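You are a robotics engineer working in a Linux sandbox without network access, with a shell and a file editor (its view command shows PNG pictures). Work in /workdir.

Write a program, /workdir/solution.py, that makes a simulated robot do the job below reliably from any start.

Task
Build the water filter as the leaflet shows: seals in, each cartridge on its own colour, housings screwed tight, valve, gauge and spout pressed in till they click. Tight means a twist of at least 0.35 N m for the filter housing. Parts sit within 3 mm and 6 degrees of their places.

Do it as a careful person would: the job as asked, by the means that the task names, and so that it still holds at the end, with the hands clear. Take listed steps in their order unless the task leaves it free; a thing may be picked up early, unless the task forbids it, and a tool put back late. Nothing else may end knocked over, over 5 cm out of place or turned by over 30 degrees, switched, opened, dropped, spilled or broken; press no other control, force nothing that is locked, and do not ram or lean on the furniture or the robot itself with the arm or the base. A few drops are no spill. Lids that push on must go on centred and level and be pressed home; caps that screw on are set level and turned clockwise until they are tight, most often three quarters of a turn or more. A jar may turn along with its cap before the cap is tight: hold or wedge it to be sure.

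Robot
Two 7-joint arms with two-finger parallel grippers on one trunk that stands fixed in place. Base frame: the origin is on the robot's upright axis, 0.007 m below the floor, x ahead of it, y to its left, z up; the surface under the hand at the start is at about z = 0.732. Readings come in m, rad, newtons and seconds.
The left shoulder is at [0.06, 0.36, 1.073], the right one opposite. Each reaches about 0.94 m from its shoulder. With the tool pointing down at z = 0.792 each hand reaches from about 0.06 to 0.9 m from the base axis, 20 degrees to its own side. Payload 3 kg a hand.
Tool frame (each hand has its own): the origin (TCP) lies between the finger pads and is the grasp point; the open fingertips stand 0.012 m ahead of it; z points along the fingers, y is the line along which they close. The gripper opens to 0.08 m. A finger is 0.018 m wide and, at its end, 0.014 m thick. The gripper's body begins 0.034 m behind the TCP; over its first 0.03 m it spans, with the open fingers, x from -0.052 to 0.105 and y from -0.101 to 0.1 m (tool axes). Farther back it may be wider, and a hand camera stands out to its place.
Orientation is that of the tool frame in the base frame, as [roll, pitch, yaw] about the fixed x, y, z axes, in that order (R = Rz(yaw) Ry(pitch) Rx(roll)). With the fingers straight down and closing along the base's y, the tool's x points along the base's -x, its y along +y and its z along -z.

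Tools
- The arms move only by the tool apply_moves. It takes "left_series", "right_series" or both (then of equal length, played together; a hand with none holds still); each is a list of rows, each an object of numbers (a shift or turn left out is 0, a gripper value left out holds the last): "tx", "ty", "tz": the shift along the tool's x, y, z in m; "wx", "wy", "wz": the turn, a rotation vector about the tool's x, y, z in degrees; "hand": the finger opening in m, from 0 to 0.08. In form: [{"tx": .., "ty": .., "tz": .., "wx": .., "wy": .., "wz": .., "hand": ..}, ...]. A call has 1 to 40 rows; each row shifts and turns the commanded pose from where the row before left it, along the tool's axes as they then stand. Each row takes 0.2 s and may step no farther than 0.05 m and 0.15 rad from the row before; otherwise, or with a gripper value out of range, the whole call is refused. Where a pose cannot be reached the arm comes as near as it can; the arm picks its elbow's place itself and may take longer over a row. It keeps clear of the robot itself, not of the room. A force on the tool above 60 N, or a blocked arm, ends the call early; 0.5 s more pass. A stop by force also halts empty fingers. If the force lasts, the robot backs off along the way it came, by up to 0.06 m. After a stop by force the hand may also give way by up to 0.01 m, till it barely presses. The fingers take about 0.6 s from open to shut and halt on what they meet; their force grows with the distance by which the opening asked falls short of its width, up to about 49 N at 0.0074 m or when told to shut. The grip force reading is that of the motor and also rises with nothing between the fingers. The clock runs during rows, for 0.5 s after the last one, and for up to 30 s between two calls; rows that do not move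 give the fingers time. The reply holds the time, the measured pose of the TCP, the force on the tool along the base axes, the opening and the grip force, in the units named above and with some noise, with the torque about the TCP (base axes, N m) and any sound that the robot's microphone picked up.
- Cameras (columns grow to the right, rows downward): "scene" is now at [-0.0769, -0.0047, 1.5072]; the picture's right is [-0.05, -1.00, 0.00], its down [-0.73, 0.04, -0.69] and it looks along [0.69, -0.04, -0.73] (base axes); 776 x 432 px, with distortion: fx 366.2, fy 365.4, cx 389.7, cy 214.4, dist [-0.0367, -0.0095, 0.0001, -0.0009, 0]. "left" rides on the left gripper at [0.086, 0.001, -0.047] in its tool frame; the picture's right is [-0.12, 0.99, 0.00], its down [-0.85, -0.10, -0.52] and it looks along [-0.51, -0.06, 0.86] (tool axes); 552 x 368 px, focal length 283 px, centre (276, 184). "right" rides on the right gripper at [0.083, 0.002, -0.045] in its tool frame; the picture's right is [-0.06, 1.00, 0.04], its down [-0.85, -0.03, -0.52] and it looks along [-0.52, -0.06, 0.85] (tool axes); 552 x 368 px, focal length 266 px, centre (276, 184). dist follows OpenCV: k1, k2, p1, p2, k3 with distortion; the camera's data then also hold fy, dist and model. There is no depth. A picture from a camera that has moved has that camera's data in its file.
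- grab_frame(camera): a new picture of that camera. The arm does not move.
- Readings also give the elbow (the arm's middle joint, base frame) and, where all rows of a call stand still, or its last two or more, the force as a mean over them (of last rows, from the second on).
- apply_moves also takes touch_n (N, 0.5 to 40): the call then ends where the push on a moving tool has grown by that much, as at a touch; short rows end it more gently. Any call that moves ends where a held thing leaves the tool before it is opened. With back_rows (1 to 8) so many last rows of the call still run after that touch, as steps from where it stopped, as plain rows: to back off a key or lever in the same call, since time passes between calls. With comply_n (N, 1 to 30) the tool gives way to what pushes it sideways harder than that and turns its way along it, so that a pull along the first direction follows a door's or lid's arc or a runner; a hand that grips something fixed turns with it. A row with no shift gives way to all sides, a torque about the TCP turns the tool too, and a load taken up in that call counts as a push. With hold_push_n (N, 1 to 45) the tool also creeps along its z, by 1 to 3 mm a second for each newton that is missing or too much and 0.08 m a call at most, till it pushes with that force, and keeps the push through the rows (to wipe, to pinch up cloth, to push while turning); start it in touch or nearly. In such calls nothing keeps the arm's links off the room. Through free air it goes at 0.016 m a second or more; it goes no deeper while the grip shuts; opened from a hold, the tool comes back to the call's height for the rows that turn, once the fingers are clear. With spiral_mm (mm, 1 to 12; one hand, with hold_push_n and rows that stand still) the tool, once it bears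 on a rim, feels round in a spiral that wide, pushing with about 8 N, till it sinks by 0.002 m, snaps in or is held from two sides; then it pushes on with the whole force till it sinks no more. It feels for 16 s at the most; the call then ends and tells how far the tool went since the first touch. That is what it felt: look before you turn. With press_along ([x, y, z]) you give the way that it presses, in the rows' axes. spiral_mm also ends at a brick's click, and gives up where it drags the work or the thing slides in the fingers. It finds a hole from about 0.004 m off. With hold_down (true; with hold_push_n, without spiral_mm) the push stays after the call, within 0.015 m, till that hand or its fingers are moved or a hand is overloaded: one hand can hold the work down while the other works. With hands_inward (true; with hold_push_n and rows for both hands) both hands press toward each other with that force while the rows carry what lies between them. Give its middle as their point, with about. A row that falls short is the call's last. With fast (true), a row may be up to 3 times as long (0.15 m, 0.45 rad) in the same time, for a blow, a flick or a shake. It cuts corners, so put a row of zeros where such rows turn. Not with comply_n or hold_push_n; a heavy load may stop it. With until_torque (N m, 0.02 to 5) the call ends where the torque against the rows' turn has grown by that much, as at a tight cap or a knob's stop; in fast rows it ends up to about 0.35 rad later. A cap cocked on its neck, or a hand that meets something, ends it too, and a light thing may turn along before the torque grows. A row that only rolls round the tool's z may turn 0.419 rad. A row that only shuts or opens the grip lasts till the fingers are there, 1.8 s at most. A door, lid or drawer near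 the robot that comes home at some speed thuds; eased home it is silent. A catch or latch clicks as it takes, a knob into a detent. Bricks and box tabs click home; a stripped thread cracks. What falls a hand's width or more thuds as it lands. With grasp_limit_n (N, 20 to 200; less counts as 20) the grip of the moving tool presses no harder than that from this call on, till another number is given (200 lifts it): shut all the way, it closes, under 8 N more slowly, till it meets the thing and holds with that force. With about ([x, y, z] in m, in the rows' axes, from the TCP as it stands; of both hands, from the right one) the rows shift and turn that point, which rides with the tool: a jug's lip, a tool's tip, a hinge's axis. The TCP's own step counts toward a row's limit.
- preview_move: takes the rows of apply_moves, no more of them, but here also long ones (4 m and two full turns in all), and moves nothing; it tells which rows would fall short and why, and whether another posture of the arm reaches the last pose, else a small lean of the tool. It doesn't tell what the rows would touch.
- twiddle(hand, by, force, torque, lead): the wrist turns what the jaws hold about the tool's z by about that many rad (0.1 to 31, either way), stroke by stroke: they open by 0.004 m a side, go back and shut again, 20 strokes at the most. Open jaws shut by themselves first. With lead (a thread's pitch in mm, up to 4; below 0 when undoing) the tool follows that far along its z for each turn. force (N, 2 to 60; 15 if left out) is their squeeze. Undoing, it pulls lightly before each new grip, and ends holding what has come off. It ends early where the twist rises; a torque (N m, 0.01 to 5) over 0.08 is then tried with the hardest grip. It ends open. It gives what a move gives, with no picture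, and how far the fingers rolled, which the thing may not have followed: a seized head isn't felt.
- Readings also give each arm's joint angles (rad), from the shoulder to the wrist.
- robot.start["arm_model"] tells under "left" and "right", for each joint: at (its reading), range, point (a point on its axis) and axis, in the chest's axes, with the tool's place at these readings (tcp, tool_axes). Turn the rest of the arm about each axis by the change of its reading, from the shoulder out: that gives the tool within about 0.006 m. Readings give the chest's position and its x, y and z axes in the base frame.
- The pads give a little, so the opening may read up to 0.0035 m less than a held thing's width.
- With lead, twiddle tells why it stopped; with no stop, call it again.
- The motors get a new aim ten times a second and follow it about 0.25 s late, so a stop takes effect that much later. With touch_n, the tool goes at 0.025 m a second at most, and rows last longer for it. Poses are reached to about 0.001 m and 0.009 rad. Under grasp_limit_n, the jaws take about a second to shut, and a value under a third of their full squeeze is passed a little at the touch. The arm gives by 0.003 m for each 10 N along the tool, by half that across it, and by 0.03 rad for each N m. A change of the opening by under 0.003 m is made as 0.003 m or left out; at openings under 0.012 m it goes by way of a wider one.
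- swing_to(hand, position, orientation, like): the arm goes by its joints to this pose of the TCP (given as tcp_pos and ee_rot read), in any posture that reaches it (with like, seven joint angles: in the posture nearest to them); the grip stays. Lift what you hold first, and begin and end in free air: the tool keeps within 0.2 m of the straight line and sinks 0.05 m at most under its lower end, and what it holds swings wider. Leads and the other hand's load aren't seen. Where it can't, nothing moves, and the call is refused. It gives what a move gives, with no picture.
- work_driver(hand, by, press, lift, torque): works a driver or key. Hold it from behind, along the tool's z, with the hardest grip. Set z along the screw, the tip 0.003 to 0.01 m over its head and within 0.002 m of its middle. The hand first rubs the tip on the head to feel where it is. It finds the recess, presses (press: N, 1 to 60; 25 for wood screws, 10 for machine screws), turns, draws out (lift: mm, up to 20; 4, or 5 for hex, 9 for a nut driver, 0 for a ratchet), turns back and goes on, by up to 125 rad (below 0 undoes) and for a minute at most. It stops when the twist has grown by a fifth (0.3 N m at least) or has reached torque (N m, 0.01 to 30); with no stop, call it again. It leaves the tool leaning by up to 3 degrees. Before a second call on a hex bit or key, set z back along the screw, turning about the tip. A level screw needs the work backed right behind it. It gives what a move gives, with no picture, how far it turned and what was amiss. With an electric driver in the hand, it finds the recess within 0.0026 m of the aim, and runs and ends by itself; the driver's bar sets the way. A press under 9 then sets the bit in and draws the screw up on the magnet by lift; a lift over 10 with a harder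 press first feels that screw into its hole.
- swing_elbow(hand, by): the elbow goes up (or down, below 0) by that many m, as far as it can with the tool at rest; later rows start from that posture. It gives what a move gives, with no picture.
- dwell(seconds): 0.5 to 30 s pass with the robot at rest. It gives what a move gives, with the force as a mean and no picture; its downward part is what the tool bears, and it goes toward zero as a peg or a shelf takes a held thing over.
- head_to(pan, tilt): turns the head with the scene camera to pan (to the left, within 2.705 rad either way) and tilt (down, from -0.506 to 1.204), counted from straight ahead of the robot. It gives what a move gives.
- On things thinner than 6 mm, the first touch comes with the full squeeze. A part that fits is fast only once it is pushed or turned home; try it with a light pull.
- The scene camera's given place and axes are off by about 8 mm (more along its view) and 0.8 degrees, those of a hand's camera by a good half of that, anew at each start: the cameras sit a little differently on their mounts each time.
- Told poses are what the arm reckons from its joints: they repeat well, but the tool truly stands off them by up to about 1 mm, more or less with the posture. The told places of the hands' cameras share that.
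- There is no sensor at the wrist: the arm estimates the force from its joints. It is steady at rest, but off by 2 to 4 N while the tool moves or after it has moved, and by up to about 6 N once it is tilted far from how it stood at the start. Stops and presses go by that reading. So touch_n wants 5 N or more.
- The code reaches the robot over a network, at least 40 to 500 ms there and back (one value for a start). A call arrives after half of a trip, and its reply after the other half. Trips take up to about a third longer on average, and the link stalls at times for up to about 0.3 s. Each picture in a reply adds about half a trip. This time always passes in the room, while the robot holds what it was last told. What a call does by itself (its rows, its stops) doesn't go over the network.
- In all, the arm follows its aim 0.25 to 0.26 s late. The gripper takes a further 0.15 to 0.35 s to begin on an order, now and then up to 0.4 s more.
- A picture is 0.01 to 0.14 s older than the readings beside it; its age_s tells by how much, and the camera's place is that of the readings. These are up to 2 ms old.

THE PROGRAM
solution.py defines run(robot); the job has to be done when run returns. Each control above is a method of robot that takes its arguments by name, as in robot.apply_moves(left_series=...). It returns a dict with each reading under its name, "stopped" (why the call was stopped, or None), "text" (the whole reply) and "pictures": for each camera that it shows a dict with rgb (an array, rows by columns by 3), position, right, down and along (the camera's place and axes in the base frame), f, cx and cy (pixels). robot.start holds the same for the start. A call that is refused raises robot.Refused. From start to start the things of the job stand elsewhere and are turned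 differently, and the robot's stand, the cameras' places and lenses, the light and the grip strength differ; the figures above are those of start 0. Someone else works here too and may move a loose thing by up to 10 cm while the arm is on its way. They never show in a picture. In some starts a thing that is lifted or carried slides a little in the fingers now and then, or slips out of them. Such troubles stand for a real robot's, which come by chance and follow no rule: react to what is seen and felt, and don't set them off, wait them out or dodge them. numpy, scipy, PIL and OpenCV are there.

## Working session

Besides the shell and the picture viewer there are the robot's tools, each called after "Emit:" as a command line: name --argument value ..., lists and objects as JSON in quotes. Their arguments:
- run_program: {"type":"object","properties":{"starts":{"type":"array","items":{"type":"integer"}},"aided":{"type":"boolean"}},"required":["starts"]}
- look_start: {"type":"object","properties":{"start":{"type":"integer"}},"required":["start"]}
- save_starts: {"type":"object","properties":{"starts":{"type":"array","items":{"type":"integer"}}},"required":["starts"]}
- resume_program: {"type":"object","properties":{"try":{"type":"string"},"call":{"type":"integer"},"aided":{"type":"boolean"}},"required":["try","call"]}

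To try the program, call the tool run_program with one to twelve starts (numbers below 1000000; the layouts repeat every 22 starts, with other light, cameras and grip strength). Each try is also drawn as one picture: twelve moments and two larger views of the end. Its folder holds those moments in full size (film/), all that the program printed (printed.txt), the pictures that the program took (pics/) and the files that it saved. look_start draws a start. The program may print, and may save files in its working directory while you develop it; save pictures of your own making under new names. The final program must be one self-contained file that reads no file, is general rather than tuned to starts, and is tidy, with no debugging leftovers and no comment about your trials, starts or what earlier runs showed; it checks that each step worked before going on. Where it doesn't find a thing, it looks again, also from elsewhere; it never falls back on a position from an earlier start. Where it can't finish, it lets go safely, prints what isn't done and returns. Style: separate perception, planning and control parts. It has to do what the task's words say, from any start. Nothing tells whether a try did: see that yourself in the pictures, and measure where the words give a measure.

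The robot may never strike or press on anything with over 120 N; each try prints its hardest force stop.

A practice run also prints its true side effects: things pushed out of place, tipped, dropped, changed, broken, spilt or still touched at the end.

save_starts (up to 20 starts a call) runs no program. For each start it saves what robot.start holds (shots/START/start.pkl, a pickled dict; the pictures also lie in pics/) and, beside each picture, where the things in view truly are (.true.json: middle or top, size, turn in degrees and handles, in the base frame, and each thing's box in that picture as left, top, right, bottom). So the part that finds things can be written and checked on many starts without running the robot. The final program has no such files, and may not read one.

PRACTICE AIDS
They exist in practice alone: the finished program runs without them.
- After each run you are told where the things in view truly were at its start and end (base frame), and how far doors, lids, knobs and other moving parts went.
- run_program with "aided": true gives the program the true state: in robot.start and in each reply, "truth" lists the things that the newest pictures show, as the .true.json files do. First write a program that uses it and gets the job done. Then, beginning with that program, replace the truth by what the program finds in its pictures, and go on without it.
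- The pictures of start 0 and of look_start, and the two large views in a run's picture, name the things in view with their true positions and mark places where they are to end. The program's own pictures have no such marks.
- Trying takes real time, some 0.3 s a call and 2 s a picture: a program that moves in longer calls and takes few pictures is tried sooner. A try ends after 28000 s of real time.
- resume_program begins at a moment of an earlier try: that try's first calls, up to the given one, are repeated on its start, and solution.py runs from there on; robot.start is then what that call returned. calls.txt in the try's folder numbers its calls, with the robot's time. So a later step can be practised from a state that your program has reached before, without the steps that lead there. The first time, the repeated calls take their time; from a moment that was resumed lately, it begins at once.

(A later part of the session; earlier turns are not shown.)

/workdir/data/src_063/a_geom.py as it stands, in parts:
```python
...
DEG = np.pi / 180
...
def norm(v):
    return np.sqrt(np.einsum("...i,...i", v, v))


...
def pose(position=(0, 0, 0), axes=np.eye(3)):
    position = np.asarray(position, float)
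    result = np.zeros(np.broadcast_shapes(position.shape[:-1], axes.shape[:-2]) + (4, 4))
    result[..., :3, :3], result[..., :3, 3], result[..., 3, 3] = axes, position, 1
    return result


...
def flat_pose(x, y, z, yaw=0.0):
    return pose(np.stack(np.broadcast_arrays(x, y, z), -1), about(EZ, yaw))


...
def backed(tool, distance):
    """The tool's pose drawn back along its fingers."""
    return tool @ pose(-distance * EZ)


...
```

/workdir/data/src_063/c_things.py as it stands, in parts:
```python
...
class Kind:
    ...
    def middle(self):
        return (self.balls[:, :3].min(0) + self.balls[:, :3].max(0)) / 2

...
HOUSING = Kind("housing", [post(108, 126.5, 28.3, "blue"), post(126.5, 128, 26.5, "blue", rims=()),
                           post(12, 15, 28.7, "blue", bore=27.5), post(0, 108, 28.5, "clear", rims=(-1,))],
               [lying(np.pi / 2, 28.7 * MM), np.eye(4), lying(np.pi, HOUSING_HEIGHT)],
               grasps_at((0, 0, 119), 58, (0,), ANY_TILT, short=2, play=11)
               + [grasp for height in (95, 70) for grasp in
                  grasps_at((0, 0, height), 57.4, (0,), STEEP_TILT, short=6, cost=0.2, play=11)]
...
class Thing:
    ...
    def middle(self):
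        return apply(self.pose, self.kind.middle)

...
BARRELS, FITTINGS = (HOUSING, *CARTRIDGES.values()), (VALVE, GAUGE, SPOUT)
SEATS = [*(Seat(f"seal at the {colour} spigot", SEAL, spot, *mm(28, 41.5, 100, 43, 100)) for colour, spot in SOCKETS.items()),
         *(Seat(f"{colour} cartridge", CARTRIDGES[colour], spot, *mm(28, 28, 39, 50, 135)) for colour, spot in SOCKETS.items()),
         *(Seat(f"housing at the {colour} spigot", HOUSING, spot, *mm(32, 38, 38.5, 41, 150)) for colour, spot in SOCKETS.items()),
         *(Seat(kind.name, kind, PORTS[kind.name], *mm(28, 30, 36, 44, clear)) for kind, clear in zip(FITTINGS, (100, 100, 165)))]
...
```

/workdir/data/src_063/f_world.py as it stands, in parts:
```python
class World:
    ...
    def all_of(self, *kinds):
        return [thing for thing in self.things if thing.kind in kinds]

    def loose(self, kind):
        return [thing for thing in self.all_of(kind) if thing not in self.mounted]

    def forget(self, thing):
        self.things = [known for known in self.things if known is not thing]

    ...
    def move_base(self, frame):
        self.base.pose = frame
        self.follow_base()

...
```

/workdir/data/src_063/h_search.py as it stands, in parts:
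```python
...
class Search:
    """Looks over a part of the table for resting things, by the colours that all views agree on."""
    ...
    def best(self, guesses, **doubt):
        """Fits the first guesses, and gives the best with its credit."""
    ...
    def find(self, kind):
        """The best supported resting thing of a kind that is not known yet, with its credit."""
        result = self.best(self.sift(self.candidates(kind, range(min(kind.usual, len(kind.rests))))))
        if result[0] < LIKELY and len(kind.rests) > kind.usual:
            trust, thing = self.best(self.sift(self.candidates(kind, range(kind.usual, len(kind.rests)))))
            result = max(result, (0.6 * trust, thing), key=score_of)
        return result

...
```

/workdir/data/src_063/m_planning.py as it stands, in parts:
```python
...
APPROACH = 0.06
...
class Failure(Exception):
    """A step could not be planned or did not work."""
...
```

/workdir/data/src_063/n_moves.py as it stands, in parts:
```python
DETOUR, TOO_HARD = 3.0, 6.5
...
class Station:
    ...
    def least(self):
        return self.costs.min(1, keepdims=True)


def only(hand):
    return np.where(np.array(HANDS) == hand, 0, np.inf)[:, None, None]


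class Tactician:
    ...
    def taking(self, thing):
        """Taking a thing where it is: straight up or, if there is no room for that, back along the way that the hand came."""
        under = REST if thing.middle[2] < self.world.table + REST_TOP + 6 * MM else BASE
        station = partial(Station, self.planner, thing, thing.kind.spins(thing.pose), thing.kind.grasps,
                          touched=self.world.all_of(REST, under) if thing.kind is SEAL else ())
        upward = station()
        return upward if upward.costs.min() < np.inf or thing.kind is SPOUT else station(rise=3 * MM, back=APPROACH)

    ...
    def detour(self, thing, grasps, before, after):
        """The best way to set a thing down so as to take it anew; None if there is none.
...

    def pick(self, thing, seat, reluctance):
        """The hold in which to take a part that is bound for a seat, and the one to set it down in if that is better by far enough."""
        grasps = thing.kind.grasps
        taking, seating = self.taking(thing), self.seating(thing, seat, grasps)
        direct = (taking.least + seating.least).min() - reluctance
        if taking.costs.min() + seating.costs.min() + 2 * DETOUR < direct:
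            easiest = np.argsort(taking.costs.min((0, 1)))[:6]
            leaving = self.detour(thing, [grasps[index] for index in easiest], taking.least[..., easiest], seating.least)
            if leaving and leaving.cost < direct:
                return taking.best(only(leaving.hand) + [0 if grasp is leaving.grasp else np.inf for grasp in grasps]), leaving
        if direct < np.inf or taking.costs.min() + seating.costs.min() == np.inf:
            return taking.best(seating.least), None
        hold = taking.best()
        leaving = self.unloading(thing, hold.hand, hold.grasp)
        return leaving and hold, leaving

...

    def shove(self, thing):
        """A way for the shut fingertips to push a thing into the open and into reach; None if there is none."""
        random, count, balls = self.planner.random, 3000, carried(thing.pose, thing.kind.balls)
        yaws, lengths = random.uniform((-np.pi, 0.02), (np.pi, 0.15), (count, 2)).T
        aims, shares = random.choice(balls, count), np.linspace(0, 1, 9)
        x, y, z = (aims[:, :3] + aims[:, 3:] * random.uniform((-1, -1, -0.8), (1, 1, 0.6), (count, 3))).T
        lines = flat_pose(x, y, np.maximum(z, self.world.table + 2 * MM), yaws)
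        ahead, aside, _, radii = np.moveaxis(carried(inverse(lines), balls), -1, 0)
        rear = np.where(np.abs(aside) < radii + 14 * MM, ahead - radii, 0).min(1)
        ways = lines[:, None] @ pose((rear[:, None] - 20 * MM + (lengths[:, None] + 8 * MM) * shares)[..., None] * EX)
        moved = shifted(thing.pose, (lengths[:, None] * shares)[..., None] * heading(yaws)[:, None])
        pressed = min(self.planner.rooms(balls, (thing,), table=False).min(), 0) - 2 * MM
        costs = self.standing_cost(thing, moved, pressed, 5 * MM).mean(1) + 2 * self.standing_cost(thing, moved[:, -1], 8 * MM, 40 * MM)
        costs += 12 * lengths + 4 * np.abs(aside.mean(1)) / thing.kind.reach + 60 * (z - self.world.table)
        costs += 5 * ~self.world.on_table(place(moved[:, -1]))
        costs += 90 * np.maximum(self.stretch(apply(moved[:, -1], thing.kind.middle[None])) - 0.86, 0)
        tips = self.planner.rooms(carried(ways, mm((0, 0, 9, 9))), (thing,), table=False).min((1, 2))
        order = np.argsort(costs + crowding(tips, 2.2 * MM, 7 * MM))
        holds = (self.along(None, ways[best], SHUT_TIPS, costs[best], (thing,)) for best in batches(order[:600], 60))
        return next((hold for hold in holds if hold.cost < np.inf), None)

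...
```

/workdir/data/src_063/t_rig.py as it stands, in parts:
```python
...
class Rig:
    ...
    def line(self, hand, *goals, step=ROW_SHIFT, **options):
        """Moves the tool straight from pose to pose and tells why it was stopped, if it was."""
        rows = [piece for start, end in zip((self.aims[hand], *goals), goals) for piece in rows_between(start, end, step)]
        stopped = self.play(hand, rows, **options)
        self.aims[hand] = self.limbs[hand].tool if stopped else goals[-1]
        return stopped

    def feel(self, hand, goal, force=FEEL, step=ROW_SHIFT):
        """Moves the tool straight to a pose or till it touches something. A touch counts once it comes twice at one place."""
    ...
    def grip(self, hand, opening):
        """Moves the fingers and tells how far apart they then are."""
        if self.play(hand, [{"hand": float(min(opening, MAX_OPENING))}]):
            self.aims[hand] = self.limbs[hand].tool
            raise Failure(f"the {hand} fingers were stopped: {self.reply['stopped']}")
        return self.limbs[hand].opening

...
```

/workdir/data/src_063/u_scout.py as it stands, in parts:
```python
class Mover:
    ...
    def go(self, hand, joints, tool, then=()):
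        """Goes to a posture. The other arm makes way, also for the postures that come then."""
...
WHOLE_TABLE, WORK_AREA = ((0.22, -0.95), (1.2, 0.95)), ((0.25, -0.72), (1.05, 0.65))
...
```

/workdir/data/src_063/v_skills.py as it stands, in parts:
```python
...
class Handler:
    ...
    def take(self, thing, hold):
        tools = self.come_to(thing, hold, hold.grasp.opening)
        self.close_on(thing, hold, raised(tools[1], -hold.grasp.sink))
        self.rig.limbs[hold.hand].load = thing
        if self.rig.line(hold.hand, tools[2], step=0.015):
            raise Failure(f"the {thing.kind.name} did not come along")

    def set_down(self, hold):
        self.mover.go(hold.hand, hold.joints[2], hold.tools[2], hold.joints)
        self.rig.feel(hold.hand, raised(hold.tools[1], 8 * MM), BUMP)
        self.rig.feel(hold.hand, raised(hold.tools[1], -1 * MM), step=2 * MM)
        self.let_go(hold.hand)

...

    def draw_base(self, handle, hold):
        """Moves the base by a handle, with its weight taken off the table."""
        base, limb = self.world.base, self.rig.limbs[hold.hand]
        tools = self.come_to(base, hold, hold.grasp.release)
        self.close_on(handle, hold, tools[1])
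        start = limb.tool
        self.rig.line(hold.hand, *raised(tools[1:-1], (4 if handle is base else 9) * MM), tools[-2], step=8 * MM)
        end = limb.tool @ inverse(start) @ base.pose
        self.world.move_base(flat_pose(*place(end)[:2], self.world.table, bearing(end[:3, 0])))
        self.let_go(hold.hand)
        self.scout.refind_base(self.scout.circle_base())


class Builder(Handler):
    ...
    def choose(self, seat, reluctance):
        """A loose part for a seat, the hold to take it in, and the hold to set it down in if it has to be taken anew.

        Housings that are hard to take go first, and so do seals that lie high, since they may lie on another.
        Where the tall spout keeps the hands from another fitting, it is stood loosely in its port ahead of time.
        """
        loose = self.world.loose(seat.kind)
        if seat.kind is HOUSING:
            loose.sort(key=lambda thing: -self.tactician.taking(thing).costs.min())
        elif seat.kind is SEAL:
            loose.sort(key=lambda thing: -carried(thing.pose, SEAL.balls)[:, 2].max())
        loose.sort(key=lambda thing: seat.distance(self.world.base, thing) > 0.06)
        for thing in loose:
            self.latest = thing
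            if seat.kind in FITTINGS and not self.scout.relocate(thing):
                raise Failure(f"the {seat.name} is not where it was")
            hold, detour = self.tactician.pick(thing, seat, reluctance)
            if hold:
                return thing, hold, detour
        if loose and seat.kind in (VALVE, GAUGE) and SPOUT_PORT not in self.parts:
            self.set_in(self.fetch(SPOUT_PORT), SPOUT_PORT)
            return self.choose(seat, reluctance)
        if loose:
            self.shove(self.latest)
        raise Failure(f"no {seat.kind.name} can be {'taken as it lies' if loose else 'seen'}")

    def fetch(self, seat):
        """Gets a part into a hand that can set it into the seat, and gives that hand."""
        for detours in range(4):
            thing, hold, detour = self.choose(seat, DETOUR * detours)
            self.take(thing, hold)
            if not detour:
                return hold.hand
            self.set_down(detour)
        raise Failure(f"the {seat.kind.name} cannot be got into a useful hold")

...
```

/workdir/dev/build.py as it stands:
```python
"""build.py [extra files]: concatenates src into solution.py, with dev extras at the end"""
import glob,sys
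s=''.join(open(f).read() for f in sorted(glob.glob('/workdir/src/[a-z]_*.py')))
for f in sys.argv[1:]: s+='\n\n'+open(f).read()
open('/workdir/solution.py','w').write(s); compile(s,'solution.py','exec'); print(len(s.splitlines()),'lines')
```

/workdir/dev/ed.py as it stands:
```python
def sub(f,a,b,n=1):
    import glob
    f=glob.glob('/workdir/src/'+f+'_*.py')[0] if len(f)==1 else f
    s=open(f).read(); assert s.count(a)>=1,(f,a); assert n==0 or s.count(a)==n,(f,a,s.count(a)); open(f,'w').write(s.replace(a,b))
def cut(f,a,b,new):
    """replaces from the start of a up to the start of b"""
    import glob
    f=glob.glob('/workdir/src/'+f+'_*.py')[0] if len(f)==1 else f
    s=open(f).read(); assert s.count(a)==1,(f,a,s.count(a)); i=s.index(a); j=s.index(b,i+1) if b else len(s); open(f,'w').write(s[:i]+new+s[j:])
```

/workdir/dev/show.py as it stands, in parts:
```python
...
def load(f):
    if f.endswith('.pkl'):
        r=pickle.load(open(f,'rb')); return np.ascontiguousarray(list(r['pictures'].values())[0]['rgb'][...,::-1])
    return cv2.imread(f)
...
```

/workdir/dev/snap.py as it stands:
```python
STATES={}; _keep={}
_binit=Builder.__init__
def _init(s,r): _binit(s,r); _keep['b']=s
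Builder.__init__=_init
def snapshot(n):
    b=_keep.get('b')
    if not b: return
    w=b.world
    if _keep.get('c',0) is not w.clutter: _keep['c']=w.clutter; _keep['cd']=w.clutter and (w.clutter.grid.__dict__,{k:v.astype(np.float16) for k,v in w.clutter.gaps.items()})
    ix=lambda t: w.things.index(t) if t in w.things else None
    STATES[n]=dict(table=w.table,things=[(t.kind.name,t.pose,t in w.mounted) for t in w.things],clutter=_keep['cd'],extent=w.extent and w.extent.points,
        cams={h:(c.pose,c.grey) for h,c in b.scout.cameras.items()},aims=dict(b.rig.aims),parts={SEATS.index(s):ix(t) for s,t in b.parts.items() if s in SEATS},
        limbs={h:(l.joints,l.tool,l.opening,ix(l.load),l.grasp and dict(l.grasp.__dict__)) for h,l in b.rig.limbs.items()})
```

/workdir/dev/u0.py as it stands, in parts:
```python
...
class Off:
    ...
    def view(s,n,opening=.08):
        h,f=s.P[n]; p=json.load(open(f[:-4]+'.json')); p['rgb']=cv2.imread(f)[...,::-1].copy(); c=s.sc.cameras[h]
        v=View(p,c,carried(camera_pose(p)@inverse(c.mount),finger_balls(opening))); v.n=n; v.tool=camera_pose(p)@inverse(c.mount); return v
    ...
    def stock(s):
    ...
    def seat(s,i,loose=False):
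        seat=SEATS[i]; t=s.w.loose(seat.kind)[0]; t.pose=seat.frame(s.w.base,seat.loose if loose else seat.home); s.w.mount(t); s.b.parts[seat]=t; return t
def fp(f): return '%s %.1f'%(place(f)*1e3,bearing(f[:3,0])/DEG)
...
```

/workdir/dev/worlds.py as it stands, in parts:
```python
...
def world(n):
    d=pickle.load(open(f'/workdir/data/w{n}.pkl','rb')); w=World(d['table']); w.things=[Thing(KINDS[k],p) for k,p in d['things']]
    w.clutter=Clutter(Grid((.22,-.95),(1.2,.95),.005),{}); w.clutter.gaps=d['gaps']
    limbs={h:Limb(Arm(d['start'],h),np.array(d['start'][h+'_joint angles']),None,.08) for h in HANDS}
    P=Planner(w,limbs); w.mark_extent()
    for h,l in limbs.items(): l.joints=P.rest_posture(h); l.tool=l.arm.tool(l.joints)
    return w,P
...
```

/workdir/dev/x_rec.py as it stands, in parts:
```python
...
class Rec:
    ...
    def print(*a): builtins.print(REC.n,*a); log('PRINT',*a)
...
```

View /workdir/runs/063_start252/film.png

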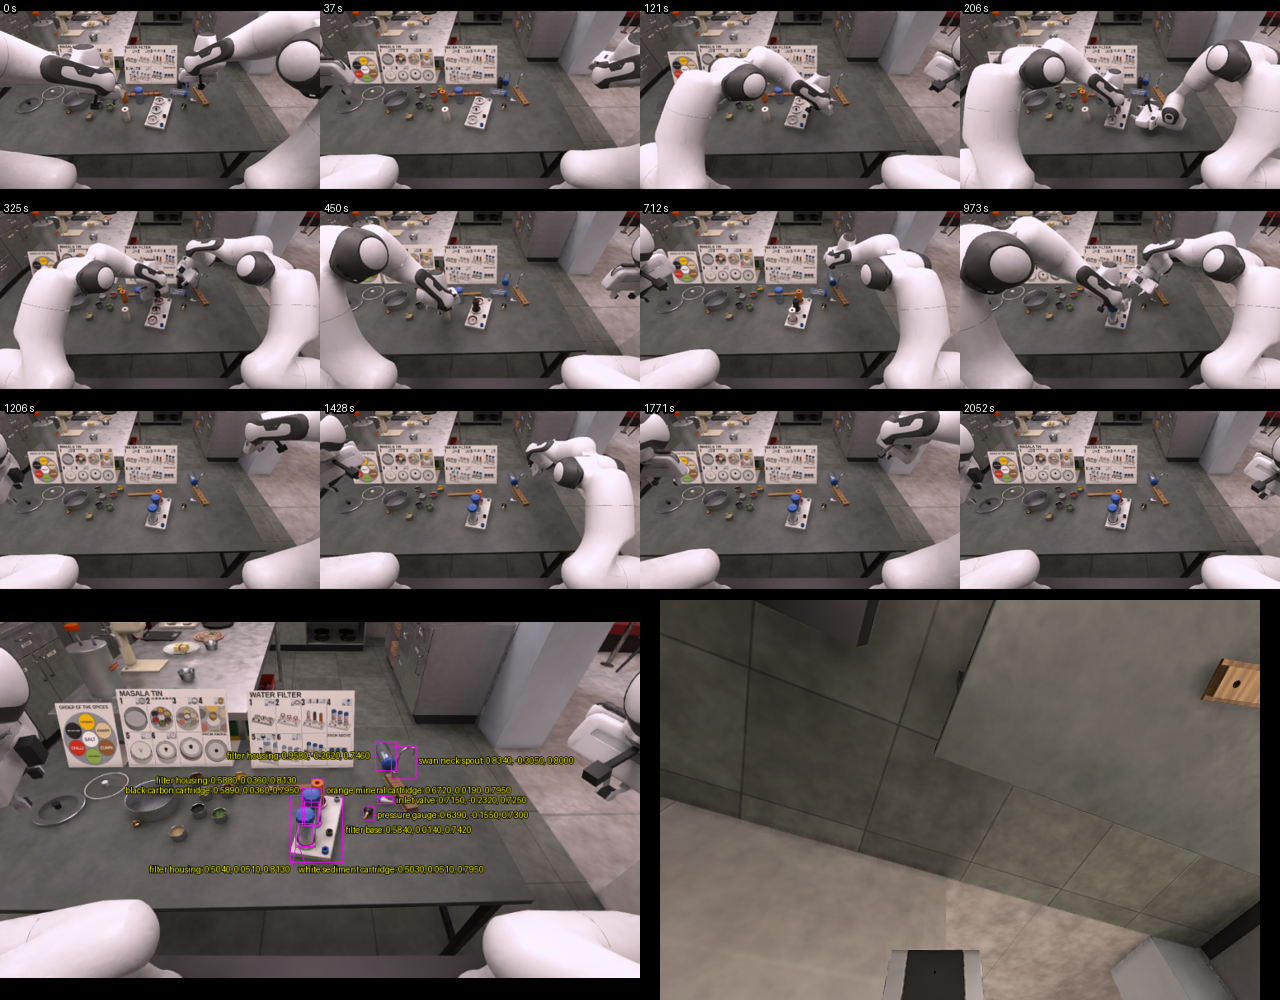

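Emit:
save_starts --starts '[252]'

```text
shots/252: start.pkl, pics/000_scene.true.json, pics/000_right.true.json, pics/000_left.true.json
```

```bash
cd /workdir && cat dev/u2.py dev/u3.py dev/pu.py && ls runs/063_start252/pics/*.png | wc -l
```

```text
exec(open('/workdir/dev/u0.py').read())
o=Off(sys.argv[1]); o.stock(); w=o.w
for v in o.views(int(sys.argv[2]),int(sys.argv[3])):
    e,a=place(v.pose),v.pose[:3,2]; print(v.n,o.P[v.n][0][0],'tool',(place(v.tool)*1e3).round(),'z',v.tool[:3,2].round(2),'looks at',((e+a*(w.table+.04-e[2])/a[2])*1e3).round()[:2])
"""u3.py RUN pic_from pic_to: calls between two pictures"""
import sys,glob,os
run=sys.argv[1]; P=sorted(int(os.path.basename(f).split('_')[0]) for f in glob.glob(f'/workdir/runs/{run}/pics/*.png'))[3:]
C=[l.split() for l in open(f'/workdir/runs/{run}/calls.txt')]; G=[c for c in C if c[3]=='grab_frame']; M={int(c[0]):p for c,p in zip(G,P)}
last=0; out=[]
for c in C:
    last=M.get(int(c[0]),last)
    if int(sys.argv[2])<=last<int(sys.argv[3]) or M.get(int(c[0]))==int(sys.argv[3]): out.append(f"{c[0]}@{c[1]}:"+(f"PIC{M[int(c[0])]}" if int(c[0]) in M else c[3][:2])+''.join(c[4:]))
print(len(G),len(P),' '.join(out))
"""pu.py RUN scale ncols n... : montage of the pics/ of a run without a recording"""
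import sys,glob,cv2,numpy as np,os
P={int(os.path.basename(f)[:-4].split('_')[0]):f for f in glob.glob(f'/workdir/runs/{sys.argv[1]}*/pics/*.png')}
sc=float(sys.argv[2]); nc=int(sys.argv[3]); L=[]; N=[]
for n in sys.argv[4:]:
    if '-' in n: a,b=map(int,n.split('-')); N+=[i for i in sorted(P) if a<=i<=b]
    else: N.append(min(i for i in P if i>=int(n)))
for n in N:
    im=cv2.resize(cv2.imread(P[n]),None,fx=sc,fy=sc,interpolation=cv2.INTER_AREA if sc<1 else cv2.INTER_CUBIC); cv2.putText(im,str(n)+P[n].split('_')[-1][0],(4,18),0,.6,(0,255,255),2); L.append(im)
while len(L)%nc: L.append(L[0]*0)
cv2.imwrite('/workdir/dev/a.png',np.vstack([np.hstack(L[i:i+nc]) for i in range(0,len(L),nc)]))
263
```

```bash
cd /workdir && cat > /tmp/t.py <<'EOF'
exec(open('/workdir/dev/u0.py').read())
import time
o=Off('063_start252'); o.stock(); w=o.w; T=o.b.tactician
for t in w.things: print(t.kind.name,fp(t.pose),t.pose[:3,2])
far=max(w.loose(HOUSING),key=lambda t:t.middle[0]); print('start cost',T.taking(far).costs.min())
w.forget(far)
for i in range(8): o.seat(i)
w.move_base(flat_pose(.584,.014,w.table,-11*DEG))
N=list(o.P); V=[o.view(n) for n in N[-19:]]
tr,h=Search(V,w,*WORK_AREA).find(HOUSING); print(tr,h.middle,h.pose[:3,2]); w.things.append(h)
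print('cost',T.taking(h).costs.min(), 'shove',T.shove(h))
pickle.dump(h.pose,open('/tmp/h252.pkl','wb'))
for t in list(w.things):
    if t is not h and norm(t.middle-h.middle)<.4:
        w.forget(t); t0=time.time(); print('without',t.kind.name,T.taking(h).costs.min(),'%.1fs'%(time.time()-t0)); w.things.append(t)
EOF
OMP_NUM_THREADS=1 python /tmp/t.py
```

```text
base [587.067  11.802 716.632] -13.8 [-0.  0.  1.]
leaflet [1000.41    85.391  716.632] -88.5 [0. 0. 1.]
leaflet [1001.814  585.686  716.632] -88.7 [0. 0. 1.]
block [ 757.465 -295.946  716.632] 106.1 [-0. -0.  1.]
seal [784.911  37.401 730.632] 0.0 [-0. -0.  1.]
seal [772.398 122.746 730.632] 0.0 [-0. -0.  1.]
seal [769.324 210.177 730.632] 0.0 [-0. -0.  1.]
rest [775.154 126.447 716.632] 95.0 [-0.  0.  1.]
housing [695.576 153.625 716.632] -0.0 [0. 0. 1.]
housing [784.936 -66.488 745.332] 81.8 [-0.148 -0.989 -0.   ]
housing [1011.335 -225.302  745.332] 165.0 [-0.965  0.263  0.   ]
black cartridge [ 857.992 -146.558  716.632] -0.0 [ 0. -0.  1.]
white cartridge [536.547 222.244 716.632] 0.0 [-0. -0.  1.]
orange cartridge [699.087 265.533 716.632] -0.0 [-0. -0.  1.]
valve [ 701.507 -257.05   725.632] 165.3 [ 0.253  0.967 -0.   ]
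gauge [ 621.404 -148.151  720.932] -26.0 [ 0.821 -0.401  0.407]
spout [ 824.441 -275.568  723.132] -73.9 [ 0.015 -0.05   0.999]
start cost inf
0.30238396408718604 [ 0.954 -0.263  0.745] [-0.99  -0.144 -0.   ]
cost inf shove None
without leaflet inf 1.2s
without block inf 1.2s
without seal inf 1.3s
without valve inf 1.3s
without gauge inf 1.3s
without spout 0.6270555134692719 0.5s
```

```bash
cd /workdir && cat > /tmp/e.py <<'EOF'
exec(open('/workdir/dev/ed.py').read())
cut('n','''    def pick(self, thing, seat, reluctance):''','''        if direct < np.inf or taking.costs.min()''','''    def relay(self, thing, taking, count, after=0.0):
        """The holds in which to take a thing and to set it down elsewhere, from so many of its easiest grasps."""
        grasps, easiest = thing.kind.grasps, np.argsort(taking.costs.min((0, 1)))[:count]
        leaving = self.detour(thing, [grasps[index] for index in easiest], taking.least[..., easiest], after)
        return leaving and taking.best(only(leaving.hand) + [0 if grasp is leaving.grasp else np.inf for grasp in grasps]), leaving

    def can_take(self, thing, without=None):
        things = self.world.things
        self.world.forget(without)
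        cost, self.world.things = self.taking(thing).costs.min(), things
        return cost < np.inf

    def clearing(self, thing):
        """A loose part that alone keeps the hands from a thing, with the holds to take and to leave it in; None if there is none."""
        for part in () if self.can_take(thing) else self.world.loose(*BARRELS, *FITTINGS):
            if self.can_take(thing, without=part):
                hold, leaving = self.relay(part, self.taking(part), 20 if part.kind.round else 100)
                if hold:
                    return part, hold, leaving
        return None

    def pick(self, thing, seat, reluctance):
        """The hold in which to take a part that is bound for a seat, and the one to set it down in if that is better by far enough."""
        taking, seating = self.taking(thing), self.seating(thing, seat, thing.kind.grasps)
        direct = (taking.least + seating.least).min() - reluctance
        if taking.costs.min() + seating.costs.min() + 2 * DETOUR < direct:
            hold, leaving = self.relay(thing, taking, 6, seating.least)
            if leaving and leaving.cost < direct:
                return hold, leaving
''')
sub('f','''    def loose(self, kind):
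        return [thing for thing in self.all_of(kind) if thing not in self.mounted]''','''    def loose(self, *kinds):
        return [thing for thing in self.all_of(*kinds) if thing not in self.mounted]''')
cut('v','''    def shove(self, thing):''','''    def draw_base(self''','''    def shove(self, hold):
        rig = self.rig
        rig.grip(hold.hand, 0)
        self.mover.go(hold.hand, hold.joints[0], hold.tools[0], hold.joints)
        if not rig.feel(hold.hand, hold.tools[1]):
            rig.feel(hold.hand, hold.tools[-2])
        rig.line(hold.hand, backed(rig.limbs[hold.hand].tool, APPROACH))

''')
sub('v','''        if loose:
            self.shove(self.latest)
        raise Failure(f"no {seat.kind.name} can be {'taken as it lies' if loose else 'seen'}")
''','''        if loose:
            self.lay_bare(self.latest)
        raise Failure(f"no {seat.kind.name} can be {'taken as it lies' if loose else 'seen'}")

    def lay_bare(self, thing):
        """Pushes a part that the fingers cannot get round into the open, or else lays aside the part that is in the way."""
        if hold := self.tactician.shove(thing):
            self.shove(hold)
        elif clearing := self.tactician.clearing(thing):
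            self.latest, hold, leaving = clearing
            self.take(self.latest, hold)
            self.set_down(leaving)
''')
EOF
python /tmp/e.py && cat > /tmp/t.py <<'EOF'
exec(open('/workdir/dev/u0.py').read())
import time,resource
o=Off('063_start252'); o.stock(); w=o.w; T=o.b.tactician
far=max(w.loose(HOUSING),key=lambda t:t.middle[0]); w.forget(far)
for i in range(8): o.seat(i)
w.move_base(flat_pose(.584,.014,w.table,-11*DEG))
h=Thing(HOUSING,pickle.load(open('/tmp/h252.pkl','rb'))); w.things.append(h)
print({k.name:len(k.grasps) for k in (*BARRELS,*FITTINGS)},resource.getrusage(resource.RUSAGE_SELF).ru_maxrss/1e3)
t0=time.time(); c=T.clearing(h); print(time.time()-t0,resource.getrusage(resource.RUSAGE_SELF).ru_maxrss/1e3)
part,hold,leaving=c; print(part.kind.name,hold.hand,hold.cost,hold.grasp.tilt/DEG,hold.grasp.frame,leaving.cost,leaving.frame,leaving.tools[1],sep='\n')
tk=T.taking(part); print('rank',list(np.argsort(tk.costs.min((0,1)))).index(part.kind.grasps.index(hold.grasp)),np.isfinite(tk.costs.min((0,1))).sum())
part.pose=leaving.frame; print(T.taking(h).costs.min(),[x and (x.hand,x.cost) for x in T.pick(h,SEATS[8],0)])
o.seat(8); o.seat(9); o.seat(10); print([x and (x.hand,x.cost,x.grasp.tilt/DEG) for x in T.pick(part,SEATS[11],0)])
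EOF
OMP_NUM_THREADS=1 python /tmp/t.py
```

```text
{'housing': 40, 'black cartridge': 45, 'white cartridge': 45, 'orange cartridge': 45, 'valve': 360, 'gauge': 51, 'spout': 307} 89.796
14.650654792785645 202.216
spout
right
2.7138627348132087
72.77060343704109
[[-0.47  -0.866 -0.171  0.004]
 [-0.342  0.     0.94  -0.009]
 [-0.814  0.5   -0.296  0.136]
 [ 0.     0.     0.     1.   ]]
8.925104036134647
[[ 0.178  0.038 -0.983  0.58 ]
 [ 0.984 -0.033  0.177  0.228]
 [-0.026 -0.999 -0.044  0.728]
 [ 0.     0.     0.     1.   ]]
[[ 0.704 -0.646  0.297  0.447]
 [-0.595 -0.764 -0.252  0.257]
 [ 0.389  0.001 -0.921  0.731]
 [ 0.     0.     0.     1.   ]]
rank 35 63
0.6270555134692719 [('right', np.float64(1.0911909549734862)), None]
[('right', np.float64(3.7338195037332893), np.float64(70.0)), None]
```

```bash
cd /workdir && python dev/build.py && python dev/lint.py | tail -1 && python dev/build.py dev/x_rec.py && python -c "import runpy; runpy.run_path('solution.py')" && cp -r src data/src_064
```

```text
2982 lines
[]
3042 lines
```

Emit:
run_program --starts '[252,223,226,230,231,235,237,238]' --aided true

```text
start 252: the program ran to its end; ended at 1620 s after 775 calls; force stops 0; side effects: none; picture: runs/065_start252/film.png
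truly, at the start (base frame, m): filter base middle [0.588, 0.013, 0.742], turned -14.0 degrees; red seal middle [0.77, 0.212, 0.733], turned -155.0 degrees; white sediment cartridge middle [0.536, 0.223, 0.767], turned 165.0 degrees; red seal middle [0.773, 0.124, 0.733], turned -152.0 degrees; black carbon cartridge middle [0.858, -0.145, 0.767], turned 41.0 degrees; red seal middle [0.786, 0.039, 0.733], turned -11.0 degrees; orange mineral cartridge middle [0.7, 0.267, 0.767], turned 149.0 degrees; filter housing middle [0.776, -0.13, 0.746], turned -9.0 degrees; filter housing middle [0.949, -0.208, 0.746], turned -105.0 degrees; filter housing middle [0.697, 0.156, 0.781], turned 175.0 degrees; inlet valve middle [0.715, -0.232, 0.725], turned 165.0 degrees; pressure gauge middle [0.639, -0.155, 0.73], turned 174.0 degrees; swan neck spout middle [0.834, -0.305, 0.8], turned -74.0 degrees; cardamom cup middle [0.619, 0.354, 0.734], turned 11.0 degrees; fittings block middle [0.758, -0.295, 0.728], turned -74.0 degrees; dried ginger cup middle [0.54, 0.469, 0.734], turned 172.0 degrees
truly, at the end (base frame, m): filter base middle [0.582, 0.012, 0.742], turned -12.0 degrees; red seal middle [0.671, 0.016, 0.747], turned -121.0 degrees; white sediment cartridge middle [0.502, 0.052, 0.795], turned 153.0 degrees; black carbon cartridge middle [0.587, 0.035, 0.795], turned -176.0 degrees; orange mineral cartridge middle [0.671, 0.017, 0.795], turned 126.0 degrees; filter housing middle [0.502, 0.052, 0.813], turned 150.0 degrees; filter housing middle [0.587, 0.034, 0.813], turned -169.0 degrees; filter housing middle [0.671, 0.016, 0.813], turned 161.0 degrees; inlet valve middle [0.453, -0.005, 0.772], turned -13.0 degrees; pressure gauge middle [0.531, -0.022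, 0.767], turned -11.0 degrees; swan neck spout middle [0.713, -0.06, 0.823], turned -13.0 degrees
321 housing at the white spigot: the housing met something on its way down
775 The water filter is built.
775 real 2150 cpu 329 mem 508

start 223: the program ran to its end; ended at 1415 s after 769 calls; force stops 0; side effects: none; picture: runs/065_start223/film.png
truly, at the start (base frame, m): filter base middle [0.525, -0.204, 0.757], turned 174.0 degrees; red seal middle [0.806, -0.085, 0.748], turned -17.0 degrees; white sediment cartridge middle [0.71, 0.026, 0.782], turned -141.0 degrees; red seal middle [0.78, -0.167, 0.748], turned -17.0 degrees; black carbon cartridge middle [0.85, -0.011, 0.782], turned 67.0 degrees; red seal middle [0.755, -0.249, 0.748], turned -17.0 degrees; orange mineral cartridge middle [0.607, -0.323, 0.782], turned -133.0 degrees; filter housing middle [0.64, -0.001, 0.796], turned 147.0 degrees; filter housing middle [0.797, -0.525, 0.76], turned -29.0 degrees; filter housing middle [0.725, -0.386, 0.76], turned -130.0 degrees; inlet valve middle [0.609, -0.56, 0.74], turned -91.0 degrees; pressure gauge middle [0.458, -0.363, 0.745], turned -2.0 degrees; swan neck spout middle [0.694, -0.532, 0.815], turned -113.0 degrees; fittings block middle [0.641, -0.477, 0.743], turned -113.0 degrees; cardamom cup middle [0.708, 0.108, 0.749], turned -34.0 degrees; seal rest middle [0.78, -0.167, 0.739], turned -107.0 degrees
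truly, at the end (base frame, m): filter base middle [0.522, -0.205, 0.757], turned 174.0 degrees; red seal middle [0.435, -0.217, 0.762], turned 175.0 degrees; white sediment cartridge middle [0.606, -0.237, 0.81], turned -118.0 degrees; red seal middle [0.52, -0.227, 0.762], turned 124.0 degrees; black carbon cartridge middle [0.519, -0.227, 0.81], turned -143.0 degrees; red seal middle [0.606, -0.236, 0.762], turned -48.0 degrees; orange mineral cartridge middle [0.435, -0.218, 0.81], turned -48.0 degrees; filter housing middle [0.435, -0.218, 0.828], turned 114.0 degrees; filter housing middle [0.52, -0.227, 0.828], turned 81.0 degrees; filter housing middle [0.606, -0.236, 0.828], turned -137.0 degrees; inlet valve middle [0.649, -0.175, 0.786], turned 173.0 degrees; pressure gauge middle [0.57, -0.166, 0.782], turned 175.0 degrees; swan neck spout middle [0.385, -0.146, 0.838], turned 174.0 degrees
251 housing at the black spigot: the housing slipped out of the fingers
769 The water filter is built.
769 real 1969 cpu 295 mem 505

start 226: the program ran to its end; ended at 2281 s after 1038 calls; force stops 0; side effects: none; picture: runs/065_start226/film.png
truly, at the start (base frame, m): filter base middle [0.626, -0.111, 0.743], turned -108.0 degrees; red seal middle [0.776, -0.044, 0.734], turned -35.0 degrees; white sediment cartridge middle [0.697, 0.056, 0.768], turned 111.0 degrees; red seal middle [0.747, -0.122, 0.734], turned -28.0 degrees; black carbon cartridge middle [0.44, 0.007, 0.768], turned -37.0 degrees; red seal middle [0.716, -0.204, 0.734], turned 145.0 degrees; orange mineral cartridge middle [0.554, 0.138, 0.768], turned -153.0 degrees; filter housing middle [0.393, -0.31, 0.746], turned -90.0 degrees; filter housing middle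 [0.455, -0.171, 0.746], turned 5.0 degrees; filter housing middle [0.583, -0.555, 0.746], turned -104.0 degrees; inlet valve middle [0.659, -0.318, 0.726], turned -96.0 degrees; pressure gauge middle [0.562, -0.318, 0.731], turned -73.0 degrees; swan neck spout middle [0.745, -0.441, 0.801], turned -94.0 degrees; cardamom cup middle [0.673, 0.175, 0.735], turned -42.0 degrees; seal rest middle [0.744, -0.126, 0.725], turned -112.0 degrees; chilli cup middle [0.789, 0.17, 0.735], turned -82.0 degrees
truly, at the end (base frame, m): filter base middle [0.624, -0.109, 0.743], turned -108.0 degrees; red seal middle [0.619, -0.199, 0.748], turned 57.0 degrees; white sediment cartridge middle [0.672, -0.034, 0.796], turned 114.0 degrees; red seal middle [0.645, -0.116, 0.748], turned 26.0 degrees; black carbon cartridge middle [0.646, -0.115, 0.796], turned -70.0 degrees; orange mineral cartridge middle [0.619, -0.197, 0.796], turned 176.0 degrees; filter housing middle [0.645, -0.116, 0.814], turned 61.0 degrees; filter housing middle [0.672, -0.034, 0.814], turned -52.0 degrees; filter housing middle [0.619, -0.198, 0.814], turned -40.0 degrees; inlet valve middle [0.621, 0.021, 0.772], turned -108.0 degrees; pressure gauge middle [0.596, -0.055, 0.768], turned -108.0 degrees; swan neck spout middle [0.538, -0.231, 0.824], turned -108.0 degrees
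197 orange cartridge: the orange cartridge slipped out of the fingers
422 housing at the orange spigot: the housing met something on its way down
482 housing at the orange spigot: the housing slipped out of the fingers
794 spout: the spout slipped out of the fingers
855 spout: the spout slipped out of the fingers
914 spout: the spout slipped out of the fingers
1038 The water filter is built.
1038 real 2683 cpu 448 mem 562

start 230: the program ran to its end; ended at 1265 s after 714 calls; force stops 0; side effects: none; picture: runs/065_start230/film.png
truly, at the start (base frame, m): filter base middle [0.588, 0.013, 0.742], turned -14.0 degrees; red seal middle [0.77, 0.212, 0.733], turned -155.0 degrees; white sediment cartridge middle [0.536, 0.223, 0.767], turned 165.0 degrees; red seal middle [0.773, 0.124, 0.733], turned -152.0 degrees; black carbon cartridge middle [0.858, -0.146, 0.767], turned 41.0 degrees; red seal middle [0.786, 0.039, 0.733], turned -11.0 degrees; orange mineral cartridge middle [0.7, 0.267, 0.767], turned 149.0 degrees; filter housing middle [0.776, -0.13, 0.746], turned -9.0 degrees; filter housing middle [0.949, -0.208, 0.746], turned -105.0 degrees; filter housing middle [0.697, 0.155, 0.781], turned 175.0 degrees; inlet valve middle [0.716, -0.235, 0.725], turned 166.0 degrees; pressure gauge middle [0.648, -0.166, 0.734], turned -110.0 degrees; swan neck spout middle [0.834, -0.305, 0.8], turned -74.0 degrees; fittings block middle [0.758, -0.295, 0.728], turned -74.0 degrees; cardamom cup middle [0.619, 0.353, 0.734], turned 11.0 degrees; dried ginger cup middle [0.54, 0.469, 0.734], turned 172.0 degrees
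truly, at the end (base frame, m): filter base middle [0.586, 0.012, 0.742], turned -13.0 degrees; white sediment cartridge middle [0.507, 0.052, 0.795], turned 137.0 degrees; black carbon cartridge middle [0.591, 0.033, 0.795], turned 178.0 degrees; orange mineral cartridge middle [0.675, 0.014, 0.795], turned 124.0 degrees; filter housing middle [0.507, 0.052, 0.813], turned 81.0 degrees; filter housing middle [0.591, 0.033, 0.813], turned -170.0 degrees; filter housing middle [0.675, 0.013, 0.813], turned 151.0 degrees; inlet valve middle [0.457, -0.004, 0.772], turned -13.0 degrees; pressure gauge middle [0.534, -0.022, 0.767], turned -13.0 degrees; swan neck spout middle [0.715, -0.064, 0.823], turned -13.0 degrees
714 The water filter is built.
714 real 1865 cpu 275 mem 506

start 231: the program ran to its end; ended at 1320 s after 637 calls; force stops 0; side effects: none; picture: runs/065_start231/film.png
truly, at the start (base frame, m): filter base middle [0.531, 0.077, 0.742], turned -12.0 degrees; red seal middle [0.753, 0.214, 0.733], turned 3.0 degrees; white sediment cartridge middle [0.799, 0.107, 0.767], turned -126.0 degrees; red seal middle [0.732, 0.138, 0.733], turned -43.0 degrees; black carbon cartridge middle [0.71, -0.115, 0.767], turned 96.0 degrees; red seal middle [0.713, 0.048, 0.733], turned -172.0 degrees; orange mineral cartridge middle [0.725, 0.329, 0.767], turned 117.0 degrees; filter housing middle [0.508, -0.11, 0.746], turned 108.0 degrees; filter housing middle [0.526, 0.294, 0.781], turned 175.0 degrees; filter housing middle [0.868, -0.174, 0.746], turned 32.0 degrees; inlet valve middle [0.522, -0.047, 0.725], turned -163.0 degrees; pressure gauge middle [0.771, -0.191, 0.73], turned -127.0 degrees; swan neck spout middle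 [0.682, -0.29, 0.8], turned -125.0 degrees; cardamom cup middle [0.549, 0.466, 0.734], turned 49.0 degrees; chilli cup middle [0.655, 0.453, 0.734], turned -27.0 degrees; turmeric cup middle [0.715, 0.403, 0.734], turned -164.0 degrees
truly, at the end (base frame, m): filter base middle [0.527, 0.076, 0.742], turned -12.0 degrees; white sediment cartridge middle [0.448, 0.115, 0.795], turned 15.0 degrees; black carbon cartridge middle [0.532, 0.097, 0.795], turned 124.0 degrees; orange mineral cartridge middle [0.616, 0.079, 0.795], turned 89.0 degrees; filter housing middle [0.447, 0.115, 0.813], turned 135.0 degrees; filter housing middle [0.616, 0.079, 0.813], turned 147.0 degrees; filter housing middle [0.531, 0.097, 0.813], turned 147.0 degrees; inlet valve middle [0.398, 0.058, 0.772], turned -12.0 degrees; pressure gauge middle [0.476, 0.042, 0.767], turned -12.0 degrees; swan neck spout middle [0.657, 0.003, 0.823], turned -12.0 degrees
637 The water filter is built.
637 real 1785 cpu 245 mem 506

start 235: the program ran to its end; ended at 1263 s after 648 calls; force stops 0; side effects: none; picture: runs/065_start235/film.png
truly, at the start (base frame, m): filter base middle [0.543, 0.058, 0.754], turned 18.0 degrees; red seal middle [0.742, 0.064, 0.745], turned -33.0 degrees; white sediment cartridge middle [0.586, 0.277, 0.779], turned -166.0 degrees; red seal middle [0.745, -0.012, 0.745], turned -165.0 degrees; black carbon cartridge middle [0.561, 0.192, 0.779], turned 76.0 degrees; red seal middle [0.744, -0.105, 0.745], turned -167.0 degrees; orange mineral cartridge middle [0.686, 0.246, 0.779], turned -83.0 degrees; filter housing middle [0.595, -0.102, 0.757], turned 99.0 degrees; filter housing middle [0.461, -0.284, 0.757], turned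 48.0 degrees; filter housing middle [0.739, -0.196, 0.757], turned 73.0 degrees; inlet valve middle [0.681, -0.364, 0.737], turned 42.0 degrees; pressure gauge middle [0.568, -0.202, 0.742], turned -44.0 degrees; swan neck spout middle [0.767, -0.318, 0.812], turned -93.0 degrees; turmeric cup middle [0.765, 0.31, 0.746], turned -168.0 degrees; chilli cup middle [0.629, 0.366, 0.746], turned 7.0 degrees; cardamom cup middle [0.54, 0.336, 0.746], turned -1.0 degrees
truly, at the end (base frame, m): filter base middle [0.545, 0.064, 0.754], turned 19.0 degrees; white sediment cartridge middle [0.457, 0.057, 0.807], turned 162.0 degrees; black carbon cartridge middle [0.538, 0.085, 0.807], turned 64.0 degrees; orange mineral cartridge middle [0.619, 0.112, 0.807], turned -81.0 degrees; filter housing middle [0.456, 0.057, 0.825], turned 168.0 degrees; filter housing middle [0.619, 0.112, 0.825], turned -153.0 degrees; filter housing middle [0.537, 0.085, 0.825], turned -143.0 degrees; inlet valve middle [0.443, -0.017, 0.783], turned 18.0 degrees; pressure gauge middle [0.518, 0.009, 0.779], turned 19.0 degrees; swan neck spout middle [0.694, 0.068, 0.835], turned 19.0 degrees
648 The water filter is built.
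648 real 1812 cpu 234 mem 513

start 237: the program ran to its end; ended at 1526 s after 709 calls; force stops 0; side effects: none; picture: runs/065_start237/film.png
truly, at the start (base frame, m): filter base middle [0.681, 0.189, 0.752], turned -84.0 degrees; red seal middle [0.786, 0.301, 0.743], turned 29.0 degrees; white sediment cartridge middle [0.825, 0.477, 0.777], turned 7.0 degrees; red seal middle [0.795, 0.223, 0.743], turned 166.0 degrees; black carbon cartridge middle [0.437, 0.286, 0.777], turned -145.0 degrees; red seal middle [0.798, 0.135, 0.743], turned -9.0 degrees; orange mineral cartridge middle [0.616, 0.382, 0.777], turned 32.0 degrees; filter housing middle [0.626, -0.044, 0.755], turned 58.0 degrees; filter housing middle [0.493, 0.114, 0.755], turned 157.0 degrees; filter housing middle [0.503, -0.059, 0.755], turned 18.0 degrees; inlet valve middle [0.864, -0.226, 0.735], turned 57.0 degrees; pressure gauge middle [0.789, -0.001, 0.74], turned -56.0 degrees; swan neck spout middle [0.905, -0.093, 0.81], turned -69.0 degrees; cardamom cup middle [0.564, 0.46, 0.744], turned 24.0 degrees; mustard seed cup middle [0.532, 0.549, 0.744], turned -90.0 degrees; chilli cup middle [0.668, 0.496, 0.744], turned 4.0 degrees
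truly, at the end (base frame, m): filter base middle [0.679, 0.187, 0.752], turned -84.0 degrees; white sediment cartridge middle [0.692, 0.275, 0.805], turned -17.0 degrees; black carbon cartridge middle [0.7, 0.188, 0.805], turned 36.0 degrees; orange mineral cartridge middle [0.71, 0.104, 0.805], turned -7.0 degrees; filter housing middle [0.71, 0.104, 0.823], turned -154.0 degrees; filter housing middle [0.701, 0.189, 0.823], turned -25.0 degrees; filter housing middle [0.691, 0.274, 0.823], turned -15.0 degrees; inlet valve middle [0.622, 0.304, 0.781], turned -84.0 degrees; pressure gauge middle [0.63, 0.224, 0.777], turned -83.0 degrees; swan neck spout middle [0.65, 0.04, 0.833], turned -84.0 degrees
709 The water filter is built.
709 real 2026 cpu 244 mem 509

start 238: the program ran to its end; ended at 1417 s after 649 calls; force stops 0; side effects: none; picture: runs/065_start238/film.png
truly, at the start (base frame, m): filter base middle [0.484, 0.163, 0.741], turned -17.0 degrees; red seal middle [0.716, 0.19, 0.732], turned -15.0 degrees; white sediment cartridge middle [0.594, 0.327, 0.766], turned 53.0 degrees; red seal middle [0.714, 0.105, 0.732], turned -22.0 degrees; black carbon cartridge middle [0.751, 0.28, 0.766], turned 26.0 degrees; red seal middle [0.708, 0.013, 0.732], turned -166.0 degrees; orange mineral cartridge middle [0.667, 0.326, 0.766], turned 112.0 degrees; filter housing middle [0.632, -0.047, 0.744], turned 70.0 degrees; filter housing middle [0.439, -0.258, 0.744], turned -77.0 degrees; filter housing middle [0.819, -0.106, 0.78], turned 152.0 degrees; inlet valve middle [0.429, -0.034, 0.724], turned -168.0 degrees; pressure gauge middle [0.741, -0.086, 0.729], turned -68.0 degrees; swan neck spout middle [0.746,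 -0.222, 0.799], turned -90.0 degrees; fittings block middle [0.675, -0.191, 0.727], turned -90.0 degrees; cardamom cup middle [0.593, 0.399, 0.733], turned 51.0 degrees; chilli cup middle [0.68, 0.455, 0.733], turned -53.0 degrees
truly, at the end (base frame, m): filter base middle [0.478, 0.163, 0.741], turned -18.0 degrees; red seal middle [0.567, 0.158, 0.746], turned -88.0 degrees; white sediment cartridge middle [0.403, 0.211, 0.794], turned 40.0 degrees; red seal middle [0.485, 0.184, 0.746], turned -110.0 degrees; black carbon cartridge middle [0.485, 0.184, 0.794], turned -172.0 degrees; red seal middle [0.403, 0.211, 0.746], turned -128.0 degrees; orange mineral cartridge middle [0.566, 0.157, 0.794], turned 84.0 degrees; filter housing middle [0.403, 0.211, 0.812], turned 172.0 degrees; filter housing middle [0.485, 0.184, 0.812], turned -59.0 degrees; filter housing middle [0.567, 0.157, 0.812], turned -113.0 degrees; inlet valve middle [0.348, 0.159, 0.771], turned -18.0 degrees; pressure gauge middle [0.424, 0.135, 0.766], turned -17.0 degrees; swan neck spout middle [0.6, 0.077, 0.822], turned -18.0 degrees
649 The water filter is built.
649 real 1945 cpu 219 mem 510
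```

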